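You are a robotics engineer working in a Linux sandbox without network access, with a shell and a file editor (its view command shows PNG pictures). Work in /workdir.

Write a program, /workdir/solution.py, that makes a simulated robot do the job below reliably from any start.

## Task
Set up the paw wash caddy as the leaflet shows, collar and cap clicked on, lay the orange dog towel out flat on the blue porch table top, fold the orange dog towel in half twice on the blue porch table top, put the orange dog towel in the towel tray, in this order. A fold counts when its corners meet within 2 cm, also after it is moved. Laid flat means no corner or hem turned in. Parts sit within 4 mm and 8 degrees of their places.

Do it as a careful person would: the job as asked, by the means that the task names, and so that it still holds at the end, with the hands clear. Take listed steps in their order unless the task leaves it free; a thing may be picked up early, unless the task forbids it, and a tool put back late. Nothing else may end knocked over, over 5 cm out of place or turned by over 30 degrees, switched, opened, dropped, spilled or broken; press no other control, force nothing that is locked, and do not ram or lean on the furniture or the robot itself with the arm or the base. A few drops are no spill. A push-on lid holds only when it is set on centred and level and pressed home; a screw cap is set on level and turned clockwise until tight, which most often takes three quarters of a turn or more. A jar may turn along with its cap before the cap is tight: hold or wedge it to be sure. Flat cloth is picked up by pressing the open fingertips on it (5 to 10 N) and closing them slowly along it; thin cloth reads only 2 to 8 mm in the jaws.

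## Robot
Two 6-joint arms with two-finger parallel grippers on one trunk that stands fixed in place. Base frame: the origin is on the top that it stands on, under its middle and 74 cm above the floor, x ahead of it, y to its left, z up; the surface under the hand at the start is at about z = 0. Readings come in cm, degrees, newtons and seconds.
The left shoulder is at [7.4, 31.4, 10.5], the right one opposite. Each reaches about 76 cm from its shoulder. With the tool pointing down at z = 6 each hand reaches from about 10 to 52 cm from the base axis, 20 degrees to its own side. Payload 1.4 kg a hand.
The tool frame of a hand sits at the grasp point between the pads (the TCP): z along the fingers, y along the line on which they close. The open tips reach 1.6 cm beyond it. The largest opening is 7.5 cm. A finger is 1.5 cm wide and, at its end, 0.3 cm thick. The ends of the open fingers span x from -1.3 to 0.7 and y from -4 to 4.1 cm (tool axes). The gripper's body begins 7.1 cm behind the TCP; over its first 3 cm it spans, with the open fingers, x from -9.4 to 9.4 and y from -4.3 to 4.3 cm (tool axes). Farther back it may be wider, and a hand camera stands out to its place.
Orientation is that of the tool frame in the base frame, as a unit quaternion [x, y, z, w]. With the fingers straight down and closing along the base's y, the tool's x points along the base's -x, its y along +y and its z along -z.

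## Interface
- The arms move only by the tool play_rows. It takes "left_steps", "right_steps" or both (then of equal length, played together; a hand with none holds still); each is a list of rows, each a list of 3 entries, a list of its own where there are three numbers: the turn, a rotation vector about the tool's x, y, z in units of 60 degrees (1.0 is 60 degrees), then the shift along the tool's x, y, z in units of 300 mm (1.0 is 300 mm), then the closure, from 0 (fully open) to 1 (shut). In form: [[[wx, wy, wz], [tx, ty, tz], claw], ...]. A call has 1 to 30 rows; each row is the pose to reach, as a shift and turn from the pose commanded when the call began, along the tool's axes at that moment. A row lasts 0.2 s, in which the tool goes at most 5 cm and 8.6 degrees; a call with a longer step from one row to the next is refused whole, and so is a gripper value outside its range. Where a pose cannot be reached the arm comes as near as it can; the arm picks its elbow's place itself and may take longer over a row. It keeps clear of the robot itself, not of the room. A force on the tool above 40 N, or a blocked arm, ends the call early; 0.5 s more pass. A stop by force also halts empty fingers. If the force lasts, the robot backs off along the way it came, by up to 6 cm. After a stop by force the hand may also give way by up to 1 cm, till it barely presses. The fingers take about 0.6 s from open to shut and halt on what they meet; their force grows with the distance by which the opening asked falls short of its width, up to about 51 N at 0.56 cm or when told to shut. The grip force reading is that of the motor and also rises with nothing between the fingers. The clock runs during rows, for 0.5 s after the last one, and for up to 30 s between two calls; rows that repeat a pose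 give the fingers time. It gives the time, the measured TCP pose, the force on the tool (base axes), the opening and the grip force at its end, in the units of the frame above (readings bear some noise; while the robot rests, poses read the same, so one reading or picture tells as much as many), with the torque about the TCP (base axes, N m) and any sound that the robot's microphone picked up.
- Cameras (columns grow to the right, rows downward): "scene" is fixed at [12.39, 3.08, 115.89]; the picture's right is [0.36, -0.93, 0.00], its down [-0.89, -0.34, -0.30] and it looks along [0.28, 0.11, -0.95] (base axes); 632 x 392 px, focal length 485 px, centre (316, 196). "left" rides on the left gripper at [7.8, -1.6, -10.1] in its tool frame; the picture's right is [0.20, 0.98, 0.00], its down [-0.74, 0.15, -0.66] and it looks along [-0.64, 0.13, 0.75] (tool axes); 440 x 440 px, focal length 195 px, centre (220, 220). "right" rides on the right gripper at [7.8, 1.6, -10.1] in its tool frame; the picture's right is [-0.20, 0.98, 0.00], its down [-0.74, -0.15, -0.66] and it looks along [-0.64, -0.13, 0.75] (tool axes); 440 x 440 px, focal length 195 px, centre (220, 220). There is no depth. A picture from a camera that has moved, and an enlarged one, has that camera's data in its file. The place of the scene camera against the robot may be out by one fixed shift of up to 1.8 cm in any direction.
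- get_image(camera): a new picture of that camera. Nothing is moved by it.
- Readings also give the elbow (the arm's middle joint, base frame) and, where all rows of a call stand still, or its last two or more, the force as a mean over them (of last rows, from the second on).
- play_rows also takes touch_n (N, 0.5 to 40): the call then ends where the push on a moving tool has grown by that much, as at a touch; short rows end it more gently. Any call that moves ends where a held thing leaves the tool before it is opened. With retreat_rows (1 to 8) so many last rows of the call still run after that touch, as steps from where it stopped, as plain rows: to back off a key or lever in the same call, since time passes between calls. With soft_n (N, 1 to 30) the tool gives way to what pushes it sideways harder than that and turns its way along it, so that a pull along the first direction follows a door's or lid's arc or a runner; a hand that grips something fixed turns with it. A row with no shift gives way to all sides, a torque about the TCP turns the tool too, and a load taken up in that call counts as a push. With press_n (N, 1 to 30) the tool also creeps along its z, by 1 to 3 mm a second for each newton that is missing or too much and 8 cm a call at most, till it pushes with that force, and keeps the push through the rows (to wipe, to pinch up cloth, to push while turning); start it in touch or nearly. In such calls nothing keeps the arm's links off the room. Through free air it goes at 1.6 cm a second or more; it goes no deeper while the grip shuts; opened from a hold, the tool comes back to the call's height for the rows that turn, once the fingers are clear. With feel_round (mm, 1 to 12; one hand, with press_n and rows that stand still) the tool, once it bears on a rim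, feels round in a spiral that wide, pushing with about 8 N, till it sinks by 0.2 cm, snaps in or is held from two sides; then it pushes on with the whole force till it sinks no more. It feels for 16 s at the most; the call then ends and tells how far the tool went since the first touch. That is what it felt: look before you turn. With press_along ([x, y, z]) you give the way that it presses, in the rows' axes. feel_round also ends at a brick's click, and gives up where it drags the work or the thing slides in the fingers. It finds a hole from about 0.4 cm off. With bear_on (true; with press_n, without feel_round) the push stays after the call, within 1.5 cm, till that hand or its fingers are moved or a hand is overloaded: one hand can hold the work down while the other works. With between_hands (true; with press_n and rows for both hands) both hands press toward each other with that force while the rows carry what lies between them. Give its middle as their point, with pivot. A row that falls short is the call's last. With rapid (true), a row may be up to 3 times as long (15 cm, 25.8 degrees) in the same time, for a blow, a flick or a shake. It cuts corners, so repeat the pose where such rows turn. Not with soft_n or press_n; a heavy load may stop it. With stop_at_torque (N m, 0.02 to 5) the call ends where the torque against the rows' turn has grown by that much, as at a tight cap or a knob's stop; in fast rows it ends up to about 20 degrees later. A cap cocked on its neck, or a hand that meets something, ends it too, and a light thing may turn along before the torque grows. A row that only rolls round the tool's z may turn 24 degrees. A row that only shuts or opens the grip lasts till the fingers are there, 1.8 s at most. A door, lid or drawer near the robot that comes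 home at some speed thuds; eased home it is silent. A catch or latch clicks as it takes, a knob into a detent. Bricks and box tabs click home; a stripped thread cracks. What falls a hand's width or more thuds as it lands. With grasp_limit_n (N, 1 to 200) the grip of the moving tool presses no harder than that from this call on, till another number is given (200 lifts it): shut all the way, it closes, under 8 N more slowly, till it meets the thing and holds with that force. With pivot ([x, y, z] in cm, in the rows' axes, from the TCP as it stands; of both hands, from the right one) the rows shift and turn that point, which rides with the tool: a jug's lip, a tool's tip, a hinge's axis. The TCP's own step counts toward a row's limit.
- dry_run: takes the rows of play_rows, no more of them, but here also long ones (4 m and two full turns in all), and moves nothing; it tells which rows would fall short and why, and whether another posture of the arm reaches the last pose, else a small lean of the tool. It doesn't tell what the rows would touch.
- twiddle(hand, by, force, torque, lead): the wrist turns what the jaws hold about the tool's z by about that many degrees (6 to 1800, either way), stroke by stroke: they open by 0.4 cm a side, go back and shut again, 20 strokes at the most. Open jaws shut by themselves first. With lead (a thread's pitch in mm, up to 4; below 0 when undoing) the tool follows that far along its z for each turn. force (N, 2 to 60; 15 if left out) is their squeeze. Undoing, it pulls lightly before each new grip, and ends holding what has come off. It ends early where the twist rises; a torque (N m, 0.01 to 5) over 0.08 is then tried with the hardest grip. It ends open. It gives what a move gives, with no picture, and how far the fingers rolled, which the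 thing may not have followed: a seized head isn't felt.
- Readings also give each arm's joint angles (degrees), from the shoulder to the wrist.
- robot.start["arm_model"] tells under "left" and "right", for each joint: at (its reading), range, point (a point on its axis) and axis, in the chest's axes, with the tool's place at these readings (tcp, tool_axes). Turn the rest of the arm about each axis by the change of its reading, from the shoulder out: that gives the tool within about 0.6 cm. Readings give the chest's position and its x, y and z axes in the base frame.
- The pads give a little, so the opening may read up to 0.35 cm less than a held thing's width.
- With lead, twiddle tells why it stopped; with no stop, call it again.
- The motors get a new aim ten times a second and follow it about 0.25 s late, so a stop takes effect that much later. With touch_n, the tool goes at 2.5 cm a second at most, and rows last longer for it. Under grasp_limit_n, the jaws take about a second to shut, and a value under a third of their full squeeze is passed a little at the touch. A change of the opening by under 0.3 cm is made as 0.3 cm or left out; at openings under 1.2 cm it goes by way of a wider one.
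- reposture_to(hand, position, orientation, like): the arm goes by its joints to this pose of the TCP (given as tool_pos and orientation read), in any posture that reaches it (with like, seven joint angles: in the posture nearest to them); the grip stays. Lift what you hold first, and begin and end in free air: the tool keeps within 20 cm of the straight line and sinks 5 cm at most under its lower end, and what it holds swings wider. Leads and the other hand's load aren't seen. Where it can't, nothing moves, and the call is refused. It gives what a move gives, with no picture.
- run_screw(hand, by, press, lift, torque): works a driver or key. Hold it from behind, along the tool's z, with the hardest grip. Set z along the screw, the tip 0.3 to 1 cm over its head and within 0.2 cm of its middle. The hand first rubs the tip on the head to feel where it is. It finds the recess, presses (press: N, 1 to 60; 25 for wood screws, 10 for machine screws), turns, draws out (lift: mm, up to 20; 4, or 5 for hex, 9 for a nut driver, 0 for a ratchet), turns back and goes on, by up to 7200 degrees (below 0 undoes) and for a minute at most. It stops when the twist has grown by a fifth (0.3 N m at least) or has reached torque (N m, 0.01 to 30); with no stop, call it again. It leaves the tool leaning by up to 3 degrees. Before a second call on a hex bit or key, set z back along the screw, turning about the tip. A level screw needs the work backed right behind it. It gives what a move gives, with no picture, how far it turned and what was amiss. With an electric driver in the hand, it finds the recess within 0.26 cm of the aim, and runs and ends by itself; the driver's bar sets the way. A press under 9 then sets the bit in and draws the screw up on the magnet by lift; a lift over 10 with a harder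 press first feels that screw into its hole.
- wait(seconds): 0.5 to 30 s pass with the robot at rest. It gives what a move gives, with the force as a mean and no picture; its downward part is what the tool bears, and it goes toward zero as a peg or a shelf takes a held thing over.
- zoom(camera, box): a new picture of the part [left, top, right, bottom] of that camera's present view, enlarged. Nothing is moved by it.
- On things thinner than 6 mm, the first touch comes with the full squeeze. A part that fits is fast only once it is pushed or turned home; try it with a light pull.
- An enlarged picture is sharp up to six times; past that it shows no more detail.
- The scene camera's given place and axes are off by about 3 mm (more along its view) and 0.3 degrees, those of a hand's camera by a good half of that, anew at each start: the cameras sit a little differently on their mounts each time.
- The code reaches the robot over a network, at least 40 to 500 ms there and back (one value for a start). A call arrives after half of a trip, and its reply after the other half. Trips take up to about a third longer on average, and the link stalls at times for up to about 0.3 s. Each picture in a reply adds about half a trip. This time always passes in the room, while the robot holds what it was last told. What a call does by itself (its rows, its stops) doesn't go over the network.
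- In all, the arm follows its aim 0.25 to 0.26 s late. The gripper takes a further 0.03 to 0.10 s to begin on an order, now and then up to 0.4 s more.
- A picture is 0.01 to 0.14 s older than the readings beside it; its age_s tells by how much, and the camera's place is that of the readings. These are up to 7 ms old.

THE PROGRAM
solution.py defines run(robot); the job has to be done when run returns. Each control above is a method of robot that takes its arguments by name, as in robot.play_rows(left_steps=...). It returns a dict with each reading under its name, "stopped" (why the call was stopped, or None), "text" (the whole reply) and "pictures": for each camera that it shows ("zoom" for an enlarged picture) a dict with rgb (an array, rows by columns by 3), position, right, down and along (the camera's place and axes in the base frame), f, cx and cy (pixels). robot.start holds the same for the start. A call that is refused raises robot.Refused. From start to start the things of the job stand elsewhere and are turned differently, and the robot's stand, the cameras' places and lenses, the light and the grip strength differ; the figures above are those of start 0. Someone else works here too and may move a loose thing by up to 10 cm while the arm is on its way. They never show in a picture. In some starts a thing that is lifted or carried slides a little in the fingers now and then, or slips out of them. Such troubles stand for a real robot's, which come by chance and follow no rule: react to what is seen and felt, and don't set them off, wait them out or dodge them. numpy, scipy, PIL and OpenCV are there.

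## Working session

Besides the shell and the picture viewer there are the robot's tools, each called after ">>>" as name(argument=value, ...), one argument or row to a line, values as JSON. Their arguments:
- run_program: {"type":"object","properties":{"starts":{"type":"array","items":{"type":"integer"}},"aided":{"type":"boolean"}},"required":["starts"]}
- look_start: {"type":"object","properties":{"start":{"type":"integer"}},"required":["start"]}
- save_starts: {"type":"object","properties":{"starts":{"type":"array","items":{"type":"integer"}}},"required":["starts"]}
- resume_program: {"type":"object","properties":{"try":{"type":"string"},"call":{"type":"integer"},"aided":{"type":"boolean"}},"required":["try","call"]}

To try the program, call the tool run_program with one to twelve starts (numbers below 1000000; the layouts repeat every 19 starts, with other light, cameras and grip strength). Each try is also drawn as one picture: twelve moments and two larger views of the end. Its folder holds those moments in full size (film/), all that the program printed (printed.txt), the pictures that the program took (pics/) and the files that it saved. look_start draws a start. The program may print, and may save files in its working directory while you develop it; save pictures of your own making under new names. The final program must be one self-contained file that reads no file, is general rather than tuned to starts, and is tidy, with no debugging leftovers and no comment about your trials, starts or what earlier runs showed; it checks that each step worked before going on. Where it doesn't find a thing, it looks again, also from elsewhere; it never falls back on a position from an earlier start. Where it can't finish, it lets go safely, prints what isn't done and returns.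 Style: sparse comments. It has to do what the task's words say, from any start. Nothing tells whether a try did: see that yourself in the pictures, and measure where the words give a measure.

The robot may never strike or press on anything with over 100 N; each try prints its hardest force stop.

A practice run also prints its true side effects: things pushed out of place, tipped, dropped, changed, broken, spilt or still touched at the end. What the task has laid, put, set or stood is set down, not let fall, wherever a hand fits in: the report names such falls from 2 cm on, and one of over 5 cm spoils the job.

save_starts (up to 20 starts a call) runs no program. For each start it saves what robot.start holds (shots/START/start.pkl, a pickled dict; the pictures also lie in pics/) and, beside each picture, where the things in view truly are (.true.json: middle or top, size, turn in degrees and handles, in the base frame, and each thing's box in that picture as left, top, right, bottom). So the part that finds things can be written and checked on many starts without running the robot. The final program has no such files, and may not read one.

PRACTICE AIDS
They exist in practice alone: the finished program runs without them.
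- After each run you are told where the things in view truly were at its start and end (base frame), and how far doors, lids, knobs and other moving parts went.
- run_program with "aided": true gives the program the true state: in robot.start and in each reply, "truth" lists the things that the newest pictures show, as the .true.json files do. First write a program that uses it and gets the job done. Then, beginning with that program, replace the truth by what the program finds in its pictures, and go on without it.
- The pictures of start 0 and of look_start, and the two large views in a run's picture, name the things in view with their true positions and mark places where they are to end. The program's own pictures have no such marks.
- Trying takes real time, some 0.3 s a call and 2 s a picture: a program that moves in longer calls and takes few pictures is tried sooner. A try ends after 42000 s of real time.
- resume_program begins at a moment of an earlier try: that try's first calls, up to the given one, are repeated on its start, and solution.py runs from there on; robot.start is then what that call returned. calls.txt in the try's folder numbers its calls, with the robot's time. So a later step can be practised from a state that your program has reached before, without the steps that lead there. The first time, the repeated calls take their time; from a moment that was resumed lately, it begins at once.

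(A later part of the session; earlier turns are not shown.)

View /workdir/v/a.png

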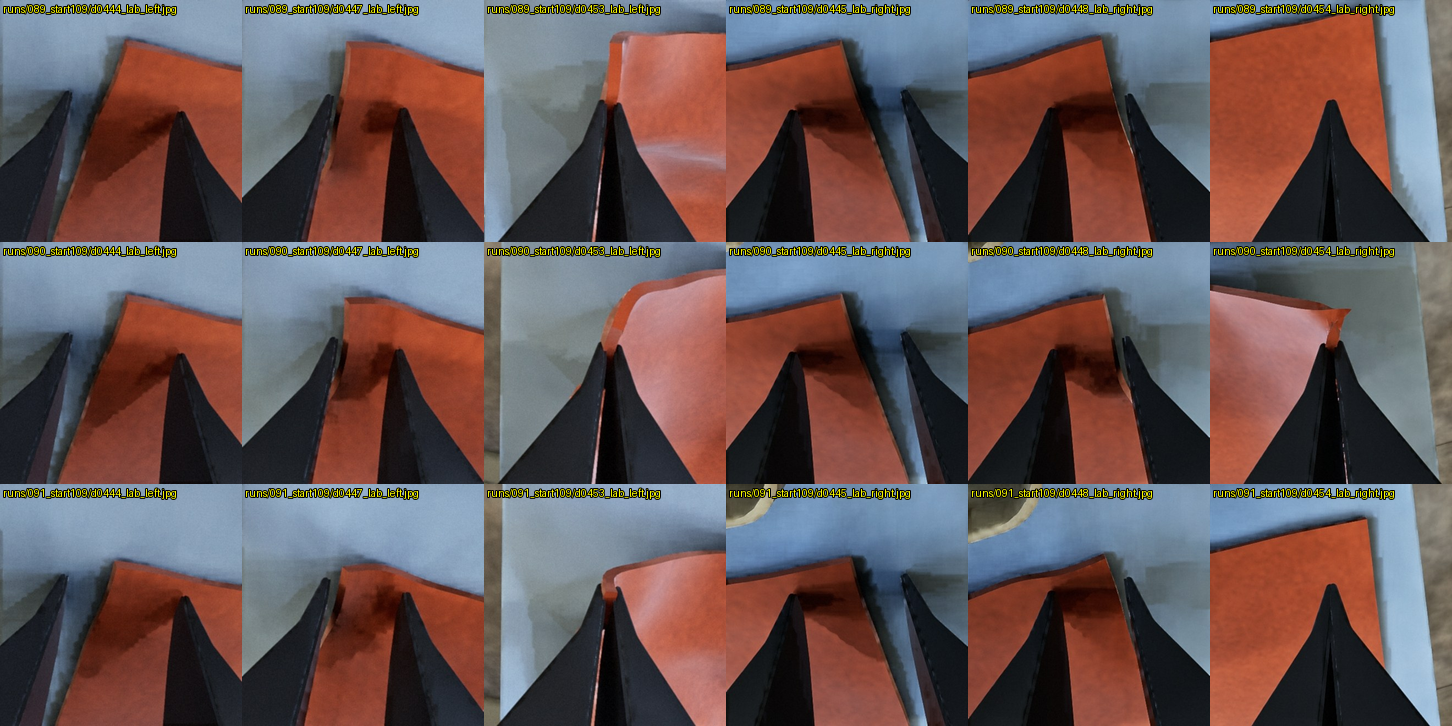

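```bash
cd /workdir && ls && wc -l src/*.py && cat src/p_cloth.py
```

```text
pics
queue.txt
runs
shots
solution.py
src
start0
tools
v
   141 src/a_geom.py
   264 src/b_arm.py
    59 src/c_edges.py
   167 src/d_caddy.py
   154 src/dbg.py
   132 src/e_parts.py
   162 src/f_find.py
   148 src/g_towel.py
   255 src/m_job.py
   511 src/n_fit.py
   202 src/p_cloth.py
   170 src/q_spread.py
   253 src/r_fold.py
    29 src/s_run.py
  2647 total
SPAN = 4.0
TOWEL_AREA = grid((20, 56), (-26, 22), 6, 2.0)


class Draper(Fitter):
    """Moves that handle cloth."""
    dice = np.random.default_rng(0)

    def tip(self, arm):
        T = arm.pose()
        return T[:3, 3] - tip_pose(np.zeros(3), T[:3, :3])[:3, 3]

    def leaning(self, arm, p, R, near=None):
        """The pose with the tips at p that leans out from the turn R no more than its reach needs."""
        axis = np.cross(toward(arm.bearing(p)), UP)
        for lean in range(0, 100, 2):
            T = tip_pose(p, about(axis, lean) @ R)
            if arm.ik(T, near, margin=6) is not None:
                return T
        raise Failed(f'the {arm.side} hand cannot reach {np.round(p)}')

    def stances(self, arm, p, across, tilt, slack=20):
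        """Turns of the hand for a pinch at p whose jaws close along `across`, best first: (rating, R)."""
        out = []
        for off in range(-slack, slack + 1, 10):
            for yaw in heading(across) + off + vec(90, -90):
                for pitch in (0, 8, -8, 16, -16, 24, 32, 38) if abs(wrap(yaw - arm.bearing(p))) < 115 else ():
                    R = about(np.cross(UP, toward(heading(across) + off)), tilt) @ hand_pose(p, yaw, pitch)[:3, :3]
                    q = arm.ik(tip_pose(p * [1, 1, 0], R), margin=8)
                    high = None if q is None else arm.ik(tip_pose(vec(p[0], p[1], 4), R), q, margin=4)
                    if high is not None:
                        room = self.clear(arm, [q], 4.0, ['towel'])
                        out.append((min(room, 1.5) - 3 * max(0, 0.5 - room) - 0.02 * abs(off) - 0.008 * abs(pitch)
                                    - 0.002 * abs(q[5]), R))
        return sorted(out, key=lambda o: -o[0])

    @staticmethod
    def finger_pose(grasp, z, opening):
        """grasp: (point, turn, way). One fingertip is over that point; the other lies that way, not under the top."""
        p, R, way = grasp
        jaw = R[:, 1] * np.sign(R[:, 1] @ way) * opening
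        return tip_pose(vec(p[0], p[1], max(z, -jaw[2])) + jaw / 2, R)

    def hover(self, grasps, span, z):
        for arm, (p, R, way) in grasps.items():
            self.travel(arm, arm.ik(self.leaning(arm, vec(p[0], p[1], 9) + way * span / 2, R)), 1 - span / OPEN)
        self.carry({arm: [self.finger_pose(grasp, z, span)] for arm, grasp in grasps.items()}, 2.0)

    def press_on(self, poses, force):
        self.glide({arm: [T] for arm, T in poses.items()}, 0.7)
        push = {arm: arm.strain(arm.q, self.tip(arm), -force * UP) for arm in poses}
        self.play({arm: [arm.aim + t * push[arm] for t in (0.3, 0.6, 1)] for arm in poses})

    def pinch(self, grasps, span=SPAN, force=8.0, top=0.3, dip=8.0, least=0.22):
        """Presses one fingertip of each hand on the cloth and sweeps the other up to it, tilting the hand by dip
        on the way. Gives the points pressed."""
        self.press_on({arm: self.finger_pose(grasp, top - 0.1, span) for arm, grasp in grasps.items()}, force)
        pressed = {arm: self.tip(arm) - R[:, 1] * np.sign(R[:, 1] @ way) * span / 2 for arm, (_, R, way) in grasps.items()}
        dbg('pressed', *[np.r_[pressed[a] - grasps[a][0], a.force[2]] for a in grasps])  #DBG
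        steps, sweep = np.linspace(0, 1, 9), {}
        for arm, (p, R, way) in grasps.items():
            q = [arm.ik(self.finger_pose((p, about(square_to(way), dip * t) @ R, way), top, max(span * (1 - t), 0.5)), arm.q, -3)
                 for t in steps]
            if any(x is None for x in q):
                raise Failed(f'the {arm.side} hand cannot reach the towel')
            sweep[arm] = [arm.aim + x - q[0] for x in q[1:] + 3 * q[-1:]]
        self.play(sweep, {arm: 1 - span * (1 - steps[1:]) / OPEN for arm in grasps})
        dbg('shut', *[np.r_[self.tip(a) - grasps[a][0], a.opening, _STATE['reply'][a.side + '_gripper_force']] for a in grasps])  #DBG
        self.play({arm: [arm.q + t * (arm.aim - arm.q) for t in (0.5, 0, 0)] for arm in grasps}, {arm: 1 for arm in grasps})
        dbg('grip', *[a.opening for a in grasps])  #DBG
        if min(arm.opening for arm in grasps) < least:
            self.let_go({arm: grasp[2] for arm, grasp in grasps.items()}, span)
            raise Failed('the fingers missed the towel')
        return pressed

    def snap(self, name, arms):  #DBG
        for arm in arms:  #DBG
            dbg_img(name + '_' + arm.side, self.look(arm, self.tip(arm), 4.5).rgb)  #DBG

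    @staticmethod
    def has_cloth(arm):
        return arm.claw > 0.95 and arm.opening > 0.1

    def carry(self, routes, speed=2.5):
        """Moves the hands through their lists of poses, also on after a layer has slid out of a pinch."""
        first = next(iter(routes))
        holding = [arm for arm in routes if self.has_cloth(arm)]
        for attempt in range(3):
            P = np.array([T[:3, 3] for T in [first.pose()] + routes[first]])
            stopped = self.glide(routes, speed)['stopped']
            if not all(self.has_cloth(arm) for arm in holding):
                raise Failed('the towel slipped out of the fingers')
            if not stopped:
                return
            if 'left the tool' not in stopped:
                break
            far = np.linalg.norm(P - first.pose()[:3, 3], axis=1)
            leg = np.argmin(far[:-1] + far[1:] - np.linalg.norm(np.diff(P, axis=0), axis=1))
            routes = {arm: poses[leg:] for arm, poses in routes.items()}
        raise Failed(f'a hand was stopped: {stopped}')

    def glide(self, routes, speed, openings=None):
        """Moves the hands together through their lists of poses. openings: of the jaws, row by row."""
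        for arm in routes:
            if not arm.synced:
                self.sync(arm)
        paths, last = {arm: [] for arm in routes}, {arm: arm.q for arm in routes}
        for goals in zip(*routes.values()):
            legs = {arm: (arm.pose(last[arm]), T) for arm, T in zip(routes, goals)}
            n = int(max(max(far / speed, angle / 5) for far, angle in (gap(*leg) for leg in legs.values()))) + 1
            for arm, leg in legs.items():
                for t in np.arange(1, n + 1) / n:
                    last[arm] = self.line(arm, [blend(*leg, t)], 99, last[arm])[-1]
                    paths[arm].append(last[arm])
        aims = {arm: [arm.aim] + self.lead(arm, path) for arm, path in paths.items()}
        rows = {arm: [] for arm in routes}
        for k in range(1, len(aims[arm])):
            n = int(max(max(far / 4.8, angle / 8) for far, angle in
                        (gap(arm.chain(q[k - 1])[0], arm.chain(q[k])[0]) for arm, q in aims.items()))) + 1
            for arm, q in aims.items():
                rows[arm] += [q[k - 1] + (q[k] - q[k - 1]) * t / n for t in range(1, n + 1)]
        if openings is None:
            return self.play(rows)
        return self.play({arm: r + r[-1:] * (len(openings) - len(r)) for arm, r in rows.items()},
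                         {arm: 1 - openings / OPEN for arm in rows})

    def lead_through(self, routes, turns, speed=2.5):
        """routes: {arm: points for the tips}; turns: {arm: how the hand is turned, if it can be}."""
        self.carry({arm: [self.leaning(arm, p, turns[arm]) for p in points] for arm, points in routes.items()}, speed)

    def let_go(self, ways, span=SPAN):
        """Opens each hand by moving only the finger that lies its way from the other, and lifts it."""
        aside = {arm: [self.leaning(arm, self.tip(arm) + way * span / 2, arm.pose()[:3, :3])] for arm, way in ways.items()}
        self.glide(aside, span / 7.9, span * vec(0, 0.3, 0.55, 0.8, 1))
        self.lead_through({arm: [self.tip(arm) + z * UP for z in (3, 9)] for arm in ways},
                          {arm: arm.pose()[:3, :3] for arm in ways}, 2.0)

    def withdraw(self, arm):
        """Opens a hand where it is and lifts it."""
        if not arm.synced:
            self.sync(arm)
        if arm.opening < SPAN - 1:
            self.grip(arm, SPAN)
        if self.tip(arm)[2] < 7:
            self.follow(arm, [self.upward(arm, arm.q, arm.pose()[2, 3] + z) for z in (3, 6, 9)], 2.0)

    def free_hands(self):
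        """Lays down what the hands still hold, well within the table, and lifts them."""
        holding = [arm for arm in self.arms if self.has_cloth(arm)]
        for arm in self.arms:
            if arm not in holding:
                self.withdraw(arm)
                if holding:
                    self.park([arm], TOWEL_AREA)
        if not holding:
            return
        x = self.home[0] + (22 if np.mean([self.tip(arm)[0] for arm in holding]) < self.home[0] + 15 else 7)
        paths = {}
        for arm in holding:
            if not arm.synced:
                self.sync(arm)
            goal = vec(x, arm.out * np.clip(arm.out * self.tip(arm)[1], 13 if holding[1:] else 9, 14), 0)
            R = hand_pose(goal, arm.bearing(goal), 15)[:3, :3]
            paths[arm] = self.split(arm, [arm.ik(self.leaning(arm, goal + z * UP, R)) for z in (8, 1.5)], 2.0)
        self.play(paths)
        for arm in holding:
            self.withdraw(arm)

    def cloth_view(self, arm=None, at=None, pad=0.0):
        """Evidence in which whatever may hide the towel counts as unknown."""
        e = self.evidence(arm, at, pad)
        for name in self.marks if arm is None else ():
            top = self.outline(name)
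            cv2.fillConvexPoly(e.free, cv2.convexHull(e.view.project(np.vstack([top, top * [1, 1, 0]])).astype(np.int32)), 0)
        e.free = np.maximum(e.free, cv2.dilate(e.maps['red'], np.ones((3, 3))) > 0.9)
        e.free[[0, -1]], e.free[:, [0, -1]] = 0, 0
        for name in self.filled:
            e.explain(PARTS[name], self.places[name])
        return e

    def look_down_on(self, arm, p):
        over = p + 15 * UP - 3 * toward(arm.bearing(p))
        self.travel(arm, arm.ik(self.leaning(arm, over, hand_pose(p, arm.bearing(p), 0)[:3, :3])))

    def see_towel(self, layers=1, area=TOWEL_AREA):
        """The towel's outline, from the scene camera and, where that can't see it, from the hands."""
        self.free_hands()
        self.park(self.arms, area)
        e = self.cloth_view(None, area, 3)
        sheet = Sheet((10, 66), (-56, 56)).add(e, layers)
        if not sheet.sure.all() or sheet.area < 100:
            sheet.add(self.cloth_view(), layers)
        for arm in self.arms:
            doubt = sheet.rim[~sheet.sure & (arm.out * sheet.rim[:, 1] > 0)]
            if len(doubt) > 10 or sheet.area < 100:
                self.look_down_on(arm, doubt.mean(0) if sheet.area > 100 else vec(34, 22 * arm.out, 0))
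                sheet.add(self.cloth_view(arm), layers)
                self.park([arm], area)
        dbg_sheet(self, sheet, e)  #DBG
        if sheet.area < 100:
            raise Failed('the towel was not found')
        return sheet
```

```bash
cd /workdir && cat src/r_fold.py
```

```text
# By the number of layers: how far from the hem they are pinned, the opening, the hand's first and last tilt, the push,
# and the least that they read in the jaws.
SCOOPS = {1: (3.3, 4.5, 6, 6, 5, 0.2), 2: (3.0, 4.2, 8, 24, 6, 0.33), 4: (5.7, 7.0, 11, 22, 8, 0.9)}
# The second fold shifts the layers against each other; the first one allows for half of that.
STAGGER, SKEW = 0.7, (0.9, -0.2)
HAUL, DOWN = (6, 11.5), [(11.5, 11.8), (7, 8.8), (4, 5.8), (2, 3.8), (0, 1.1)]
BACK, END_Y, TRAY_TILT = 45, 6, 15
TAUT, STUB = 0.2, 1.9
INSETS, OVER = {1: 3.4, 2: 4.5, 4: 4.5}, (0.4, 0.9)
# The second fold's way, as distance from the far end and height: up over the strip, then down.
RISE, FALL = [(33, 7.9), (26, 14.4), (18, 17.4), (12, 14.9)], [(7, 11.2), (3, 7.2), (1, 4.4)]
INTO_TRAY = [(16, 19), (10, 15), (5, 10), (1.5, 5.5), (0, 2.6)]
# By the number of layers: how far a hem may lie within the outline, and how far beyond the corner aimed at.
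LEDGE, BEYOND = {2: 1.9, 4: 2.4}, {2: 1.4, 4: 1.8}
TRAY_AREA = grid((20, 56), (-48, -24), 6, 2.0)


class Folder(Spreader):
    """Folds the flat towel, near hem onto far hem and left end onto right end, and puts it away."""

    def sight_corner(self, arm, guess, a, b, layers, slack=2.5):
        """The corner whose hems run along about a and b, as a camera has it, or None."""
        size = vec(-8 - slack, 8 + slack)
        sheet = Sheet(guess[0] + size, guess[1] + size)
        sheet.red = ((sheet.X - guess) @ a > 0) & ((sheet.X - guess) @ b > 0)
        e = self.cloth_view(arm, guess + 2 * (a + b), 4 + slack)
        rim = sheet.add(e, layers).rim[sheet.sure]
        rim = rim[np.linalg.norm(rim - guess, axis=1) < slack]
        seen = sheet.corner(rim[np.argmin(rim @ (a + b))], a, b) if len(rim) else None
        dbg('corner', arm and arm.side, guess[:2], None if seen is None else (seen - guess)[:2], 'tip', arm and self.tip(arm))  #DBG
        dbg_corner(e.view, sheet, seen, 0.3 * layers, arm)  #DBG
        return seen

    def refine(self, arm, guess, *how):
        seen = self.sight_corner(arm, guess, *how)
        return guess if seen is None else seen

    def over_hem(self, corners, inward, along, inset, layers):
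        """Brings the open hands over a hem, beside its corners. Gives how they are turned."""
        depth, span, tilt = SCOOPS[layers][:3]
        grasps = {}
        for arm, c in corners.items():
            options = self.stances(arm, c + inset * along[arm], -inward, tilt)
            if not options:
                raise Failed(f'the {arm.side} hand cannot reach the hem')
            grasps[arm] = c + depth * inward + inset * along[arm], options[0][1], -inward
        self.hover(grasps, span, 2.5 if layers == 1 else 7)
        return {arm: R for arm, (_, R, _) in grasps.items()}

    def take_hem(self, corners, inward, along, inset, layers, turns):
        """Scoops up a hem beside its corners. Gives each hold as its distances from that hem and the next."""
        depth, span, first, last, force, least = SCOOPS[layers]
        for arm, c in corners.items():
            for camera in (arm, None):
                corners[arm] = self.sight_corner(camera, c, inward, along[arm], layers)
                if corners[arm] is not None:
                    break
            else:
                raise Failed('the corner of the towel is not where it was')
        grasps = {arm: (c + depth * inward + inset * along[arm], turns[arm], -inward) for arm, c in corners.items()}
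        self.carry({arm: [self.finger_pose(grasp, 1.5 + layers * LAYER, span)] for arm, grasp in grasps.items()}, 2.0)
        pressed = self.pinch(grasps, span, force, 0.3 * layers, last - first, least)
        holds = {arm: np.array([inward, along[arm]]) @ (pressed[arm] - corners[arm]) for arm in corners}
        dbg('holds', *holds.values())  #DBG
        self.snap('shut', corners)  #DBG
        dbg_state(self, 'shut', False)  #DBG
        return holds

    def drop_hem(self, arms, way, layers):
        """Lets a held hem fall that way; the fingers leave the cloth before the hand moves aside."""
        span, turns = min(OPEN, SCOOPS[layers][1] + 0.6), {arm: arm.pose()[:3, :3] for arm in arms}
        self.snap('down', arms)  #DBG
        dbg_state(self, 'down', False)  #DBG
        self.play({arm: [arm.aim] * 2 for arm in arms}, {arm: 1 - (0.8 + 0.4 * layers) / OPEN for arm in arms})
        dbg('release tilt', *[np.degrees(np.arcsin(-R[:, 2] @ way)) for R in turns.values()])  #DBG
        if min(-R[:, 2] @ way for R in turns.values()) > 0.55:
            self.lead_through({arm: [self.tip(arm) + d * way + z * UP for d, z in ((1.5, 0.3), (span, 1.0))] for arm in arms}, turns, 1.0)
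        else:
            self.glide({arm: [self.leaning(arm, self.tip(arm) + d * way + z * UP, turns[arm]) for d, z in ((0.3, 0.7), (span / 2, 1.5))]
                        for arm in arms}, 0.8, span * vec(0.5, 0.7, 0.85, 1))
        self.lead_through({arm: [self.tip(arm) + z * UP for z in (3, 8)] for arm in arms}, turns, 2.0)

    def place_tips(self, goals, turns, speed=1.0):
        """Brings the tips to these points and makes up for what they fall short."""
        aims = dict(goals)
        for attempt in range(2):
            self.lead_through({arm: [p] for arm, p in aims.items()}, turns, speed)
            off = {arm: goals[arm] - self.tip(arm) for arm in goals}
            dbg('placed', *off.values())  #DBG
            if max(np.linalg.norm(d[:2]) for d in off.values()) < 0.3:
                break
            aims = {arm: aims[arm] + 0.6 * np.clip(off[arm], -1, 1) for arm in goals}

    @staticmethod
    def axes(C):
        """The ways from the near side to the far one, and from the right end to the left one."""
        v = unit(C[0] + C[1] - C[2] - C[3])
        return np.cross(v, UP), v

    def fold_across(self, C):
        """Lifts the near hem till the far one has slid within easy reach, and lays it on that. Gives the corners aimed at."""
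        left, right = self.arms
        u, v = self.axes(C)
        along = {arm: -arm.out * v for arm in self.arms}
        turns = self.over_hem({left: C[0], right: C[3]}, u, along, INSETS[1], 1)
        holds = self.take_hem({left: C[0], right: C[3]}, u, along, INSETS[1], 1, turns)
        half = (np.linalg.norm(C[0] - C[3]) - holds[left][1] - holds[right][1]) / 2 + TAUT
        middle = (self.tip(left) + self.tip(right)) / 2 * [1, 1, 0]
        anchor = self.home - HAUL[0] * ALONG
        self.lead_through({arm: [c + arm.out * half * v for c in (middle + 3 * UP, anchor + HAUL[1] * UP)] for arm in self.arms}, turns, 2.0)
        far = {arm: anchor + 19 * u + arm.out * LONG / 2 * v for arm in self.arms}

        def look(slack):
            for arm in self.arms:
                far[arm] = self.refine(arm, far[arm], -u, along[arm], 1, slack)

        def route(steps):
            return {arm: [far[arm] + (SKEW[arm is right] - STUB - d) * u + (holds[arm][1] - TAUT) * along[arm]
                          + (h + SKEW[arm is right] * d / 24) * UP - STAGGER * (1 - d / 24) * v for d, h in steps]
                    for arm in self.arms}

        look(6.0)
        self.lead_through(route(DOWN[:2]), turns, 1.5)
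        look(2.5)
        turns = {arm: about(v, SCOOPS[1][2] + 10) @ turns[arm] for arm in self.arms}
        self.lead_through(route(DOWN[2:-1]), turns, 1.5)
        look(1.5)
        self.snap('mid', self.arms)  #DBG
        self.place_tips({arm: p[0] for arm, p in route(DOWN[-1:]).items()}, turns)
        self.drop_hem(self.arms, u, 1)
        return far[left], far[right] - STAGGER * v

    def fold_along(self, C):
        """Draws the strip to the left till the left hand reaches its right end, and lays the left end on that.
        Gives the corner aimed at."""
        arm = self.left
        u, v = self.axes(C)
        turns = self.over_hem({arm: C[1]}, -v, {arm: -u}, INSETS[2], 2)
        a, b = self.take_hem({arm: C[1]}, -v, {arm: -u}, INSETS[2], 2, turns)[arm]
        start, slide = self.tip(arm) * [1, 1, 0], max(2.5, END_Y - C[2, 1])
        inward = min(0.0, self.outline('caddy')[:, 0].min() - 4.5 - C[1, 0]) * ALONG
        self.lead_through({arm: [start + 2 * v + 2 * UP, start + slide * v + inward + 3 * UP]}, turns, 2.0)
        guess = C[2] + slide * v
        end = self.sight_corner(None, guess, v, -u, 2, 6)
        if end is None:
            self.look_down_on(self.right, guess)
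            end = self.sight_corner(self.right, guess, v, -u, 2, 6)
            self.park([self.right], TOWEL_AREA)
        if end is None:
            raise Failed('the end of the towel is not where it was')
        dbg_state(self, 'drag', False)  #DBG
        line = (self.tip(arm) - end + b * u) * [1, 1, 0]
        dbg('a', a, 'a_eff', LONG + STAGGER - np.linalg.norm(line), 'b', b, arm.opening)  #DBG
        turns = {arm: about(UP, heading(line) - heading(v)) @ turns[arm]}
        u, v = np.cross(unit(line), UP), unit(line)

        def route(steps):
            return {arm: [end + (a + d - OVER[1]) * v - (b + OVER[0]) * u + h * UP for d, h in steps]}

        self.lead_through(route(RISE), turns, 2.0)
        end = self.refine(arm, end, v, -u, 2)
        turns = {arm: about(u, SCOOPS[2][2] + BACK) @ turns[arm]}
        self.lead_through(route(RISE[-1:] + FALL[:2]), turns, 1.5)
        end = self.refine(arm, end, v, -u, 2, 1.5)
        self.lead_through(route(FALL[2:]), turns, 1.5)
        self.place_tips({arm: route([(0, 1.9)])[arm][0]}, turns)
        self.drop_hem([arm], -v, 2)
        return [end]

    def stow(self, C):
        """Takes the folded towel by its corners, turns it a quarter and lays it down into the tray."""
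        arm = self.right
        if self.moved('tray'):
            self.fence_tray()
        u, v = self.axes(C)
        turns = self.over_hem({arm: C[2]}, v, {arm: -u}, INSETS[4], 4)
        a, b = self.take_hem({arm: C[2]}, v, {arm: -u}, INSETS[4], 4, turns)[arm]
        p, R = self.tip(arm) * [1, 1, 0], turns[arm]
        tray = self.place('tray')
        w = tray[:3, 0] * np.sign(tray[0, 0])
        swing = wrap(heading(w) - heading(v))
        goal = tray[:3, 3] * [1, 1, 0] + (a - LONG / 4) * w + (SHORT / 4 - b) * about(UP, swing) @ u
        here, there = p - 6 * v + 23 * UP, goal + 15 * w + 23 * UP
        self.lead_through({arm: [p + 5 * UP, p + 13 * UP, here]}, turns, 1.5)
        dbg_state(self, 'hang', False); dbg('opening', arm.opening); dbg_img('side', self.look(self.left).rgb)  #DBG
        self.carry({arm: [self.leaning(arm, here + t * (there - here), about(UP, t * swing) @ R) for t in (0.25, 0.5, 0.75, 1)]}, 2.0)
        self.lead_through({arm: [goal + d * w + h * UP for d, h in INTO_TRAY]}, {arm: about(UP, swing) @ about(u, TRAY_TILT) @ R}, 1.2)
        dbg('opening', arm.opening)  #DBG
        self.drop_hem([arm], -w, 4)

    def is_stowed(self):
        sheet = self.see_towel(4, TRAY_AREA)
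        inside = np.abs(apply(inv(self.place('tray')), sheet.rim)[:, :2]) < Tray.half
        dbg('stowed?', inside.all(1).mean(), sheet.area, sheet.box()[:, :2].round(1).tolist())  #DBG
        return inside.all(1).mean() > 0.9 and sheet.area < 1.3 * LONG * SHORT / 4

    def is_true(self, sheet, aims, layers, leeway):
        """Tells if a fold came out true: no hem lies far within the outline, and none far beyond the corners aimed at."""
        if not sheet.is_folded(LONG * 2 / layers, SHORT / 2):
            return False
        beyond = max(np.linalg.norm(sheet.corners() - p, axis=1).min() for p in aims)
        dbg('true?', layers, *[min(sheet.corners() - p, key=np.linalg.norm)[:2] for p in aims], 'beyond', round(beyond, 2), 'ledge', round(sheet.ledge(), 2))  #DBG
        return beyond < BEYOND[layers] + leeway and sheet.ledge() < LEDGE[layers] + leeway

    def step(self, move, sheet, layers):
        """Makes a move on the folded towel, again if that was missed and the towel still lies as it did."""
        ledge = sheet.ledge()
        for attempt in range(4):
            try:
                return move(sheet.corners())
            except Failed as why:
                print('Folding the towel goes on after this:', why)
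                dbg('FAILED', why)  #DBG
            sheet = self.see_towel(layers)
            dbg_state(self, 'again')  #DBG
            if not sheet.is_folded(LONG * 2 / layers, SHORT / 2) or sheet.ledge() > max(ledge + 0.3, LEDGE[layers]):
                break
        raise Failed('the fold has come undone')

    def fold_and_stow(self, sheet, leeway):
        aims = self.fold_across(sheet.corners())
        sheet = self.see_towel(2)
        dbg_state(self, 'half'); dbg_keep(self, 'half')  #DBG
        if not self.is_true(sheet, aims, 2, leeway):
            raise Failed('the corners of the first fold do not meet')
        self.done.append(STEPS[2])
        aims = self.step(self.fold_along, sheet, 2)
        sheet = self.see_towel(4)
        dbg_state(self, 'quarter'); dbg_keep(self, 'quarter')  #DBG
        if not self.is_true(sheet, aims, 4, leeway):
            raise Failed('the corners of the second fold do not meet')
        self.done.append(STEPS[3])
        self.step(self.stow, sheet, 4)
        stowed = self.is_stowed()
        dbg_state(self, 'tray')  #DBG
        if not stowed:
            raise Failed('the towel does not lie folded in the tray')
        self.done.append(STEPS[4])

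    def put_towel_away(self):
        """Takes the towel through its steps; where one has not worked, it is laid flat again."""
        self.choose_place()
        for attempt in range(10):
            del self.done[1:]
            sheet = self.spread()
            self.done.append(STEPS[1])
            dbg_state(self, 'flat'); dbg_keep(self, 'flat')  #DBG
            try:
                return self.fold_and_stow(sheet, 0.15 * max(0, attempt - 3))
            except Failed as why:
                print('Folding the towel begins again after this:', why)
                dbg('FAILED', why)  #DBG
        raise Failed('the towel did not stay folded')
```

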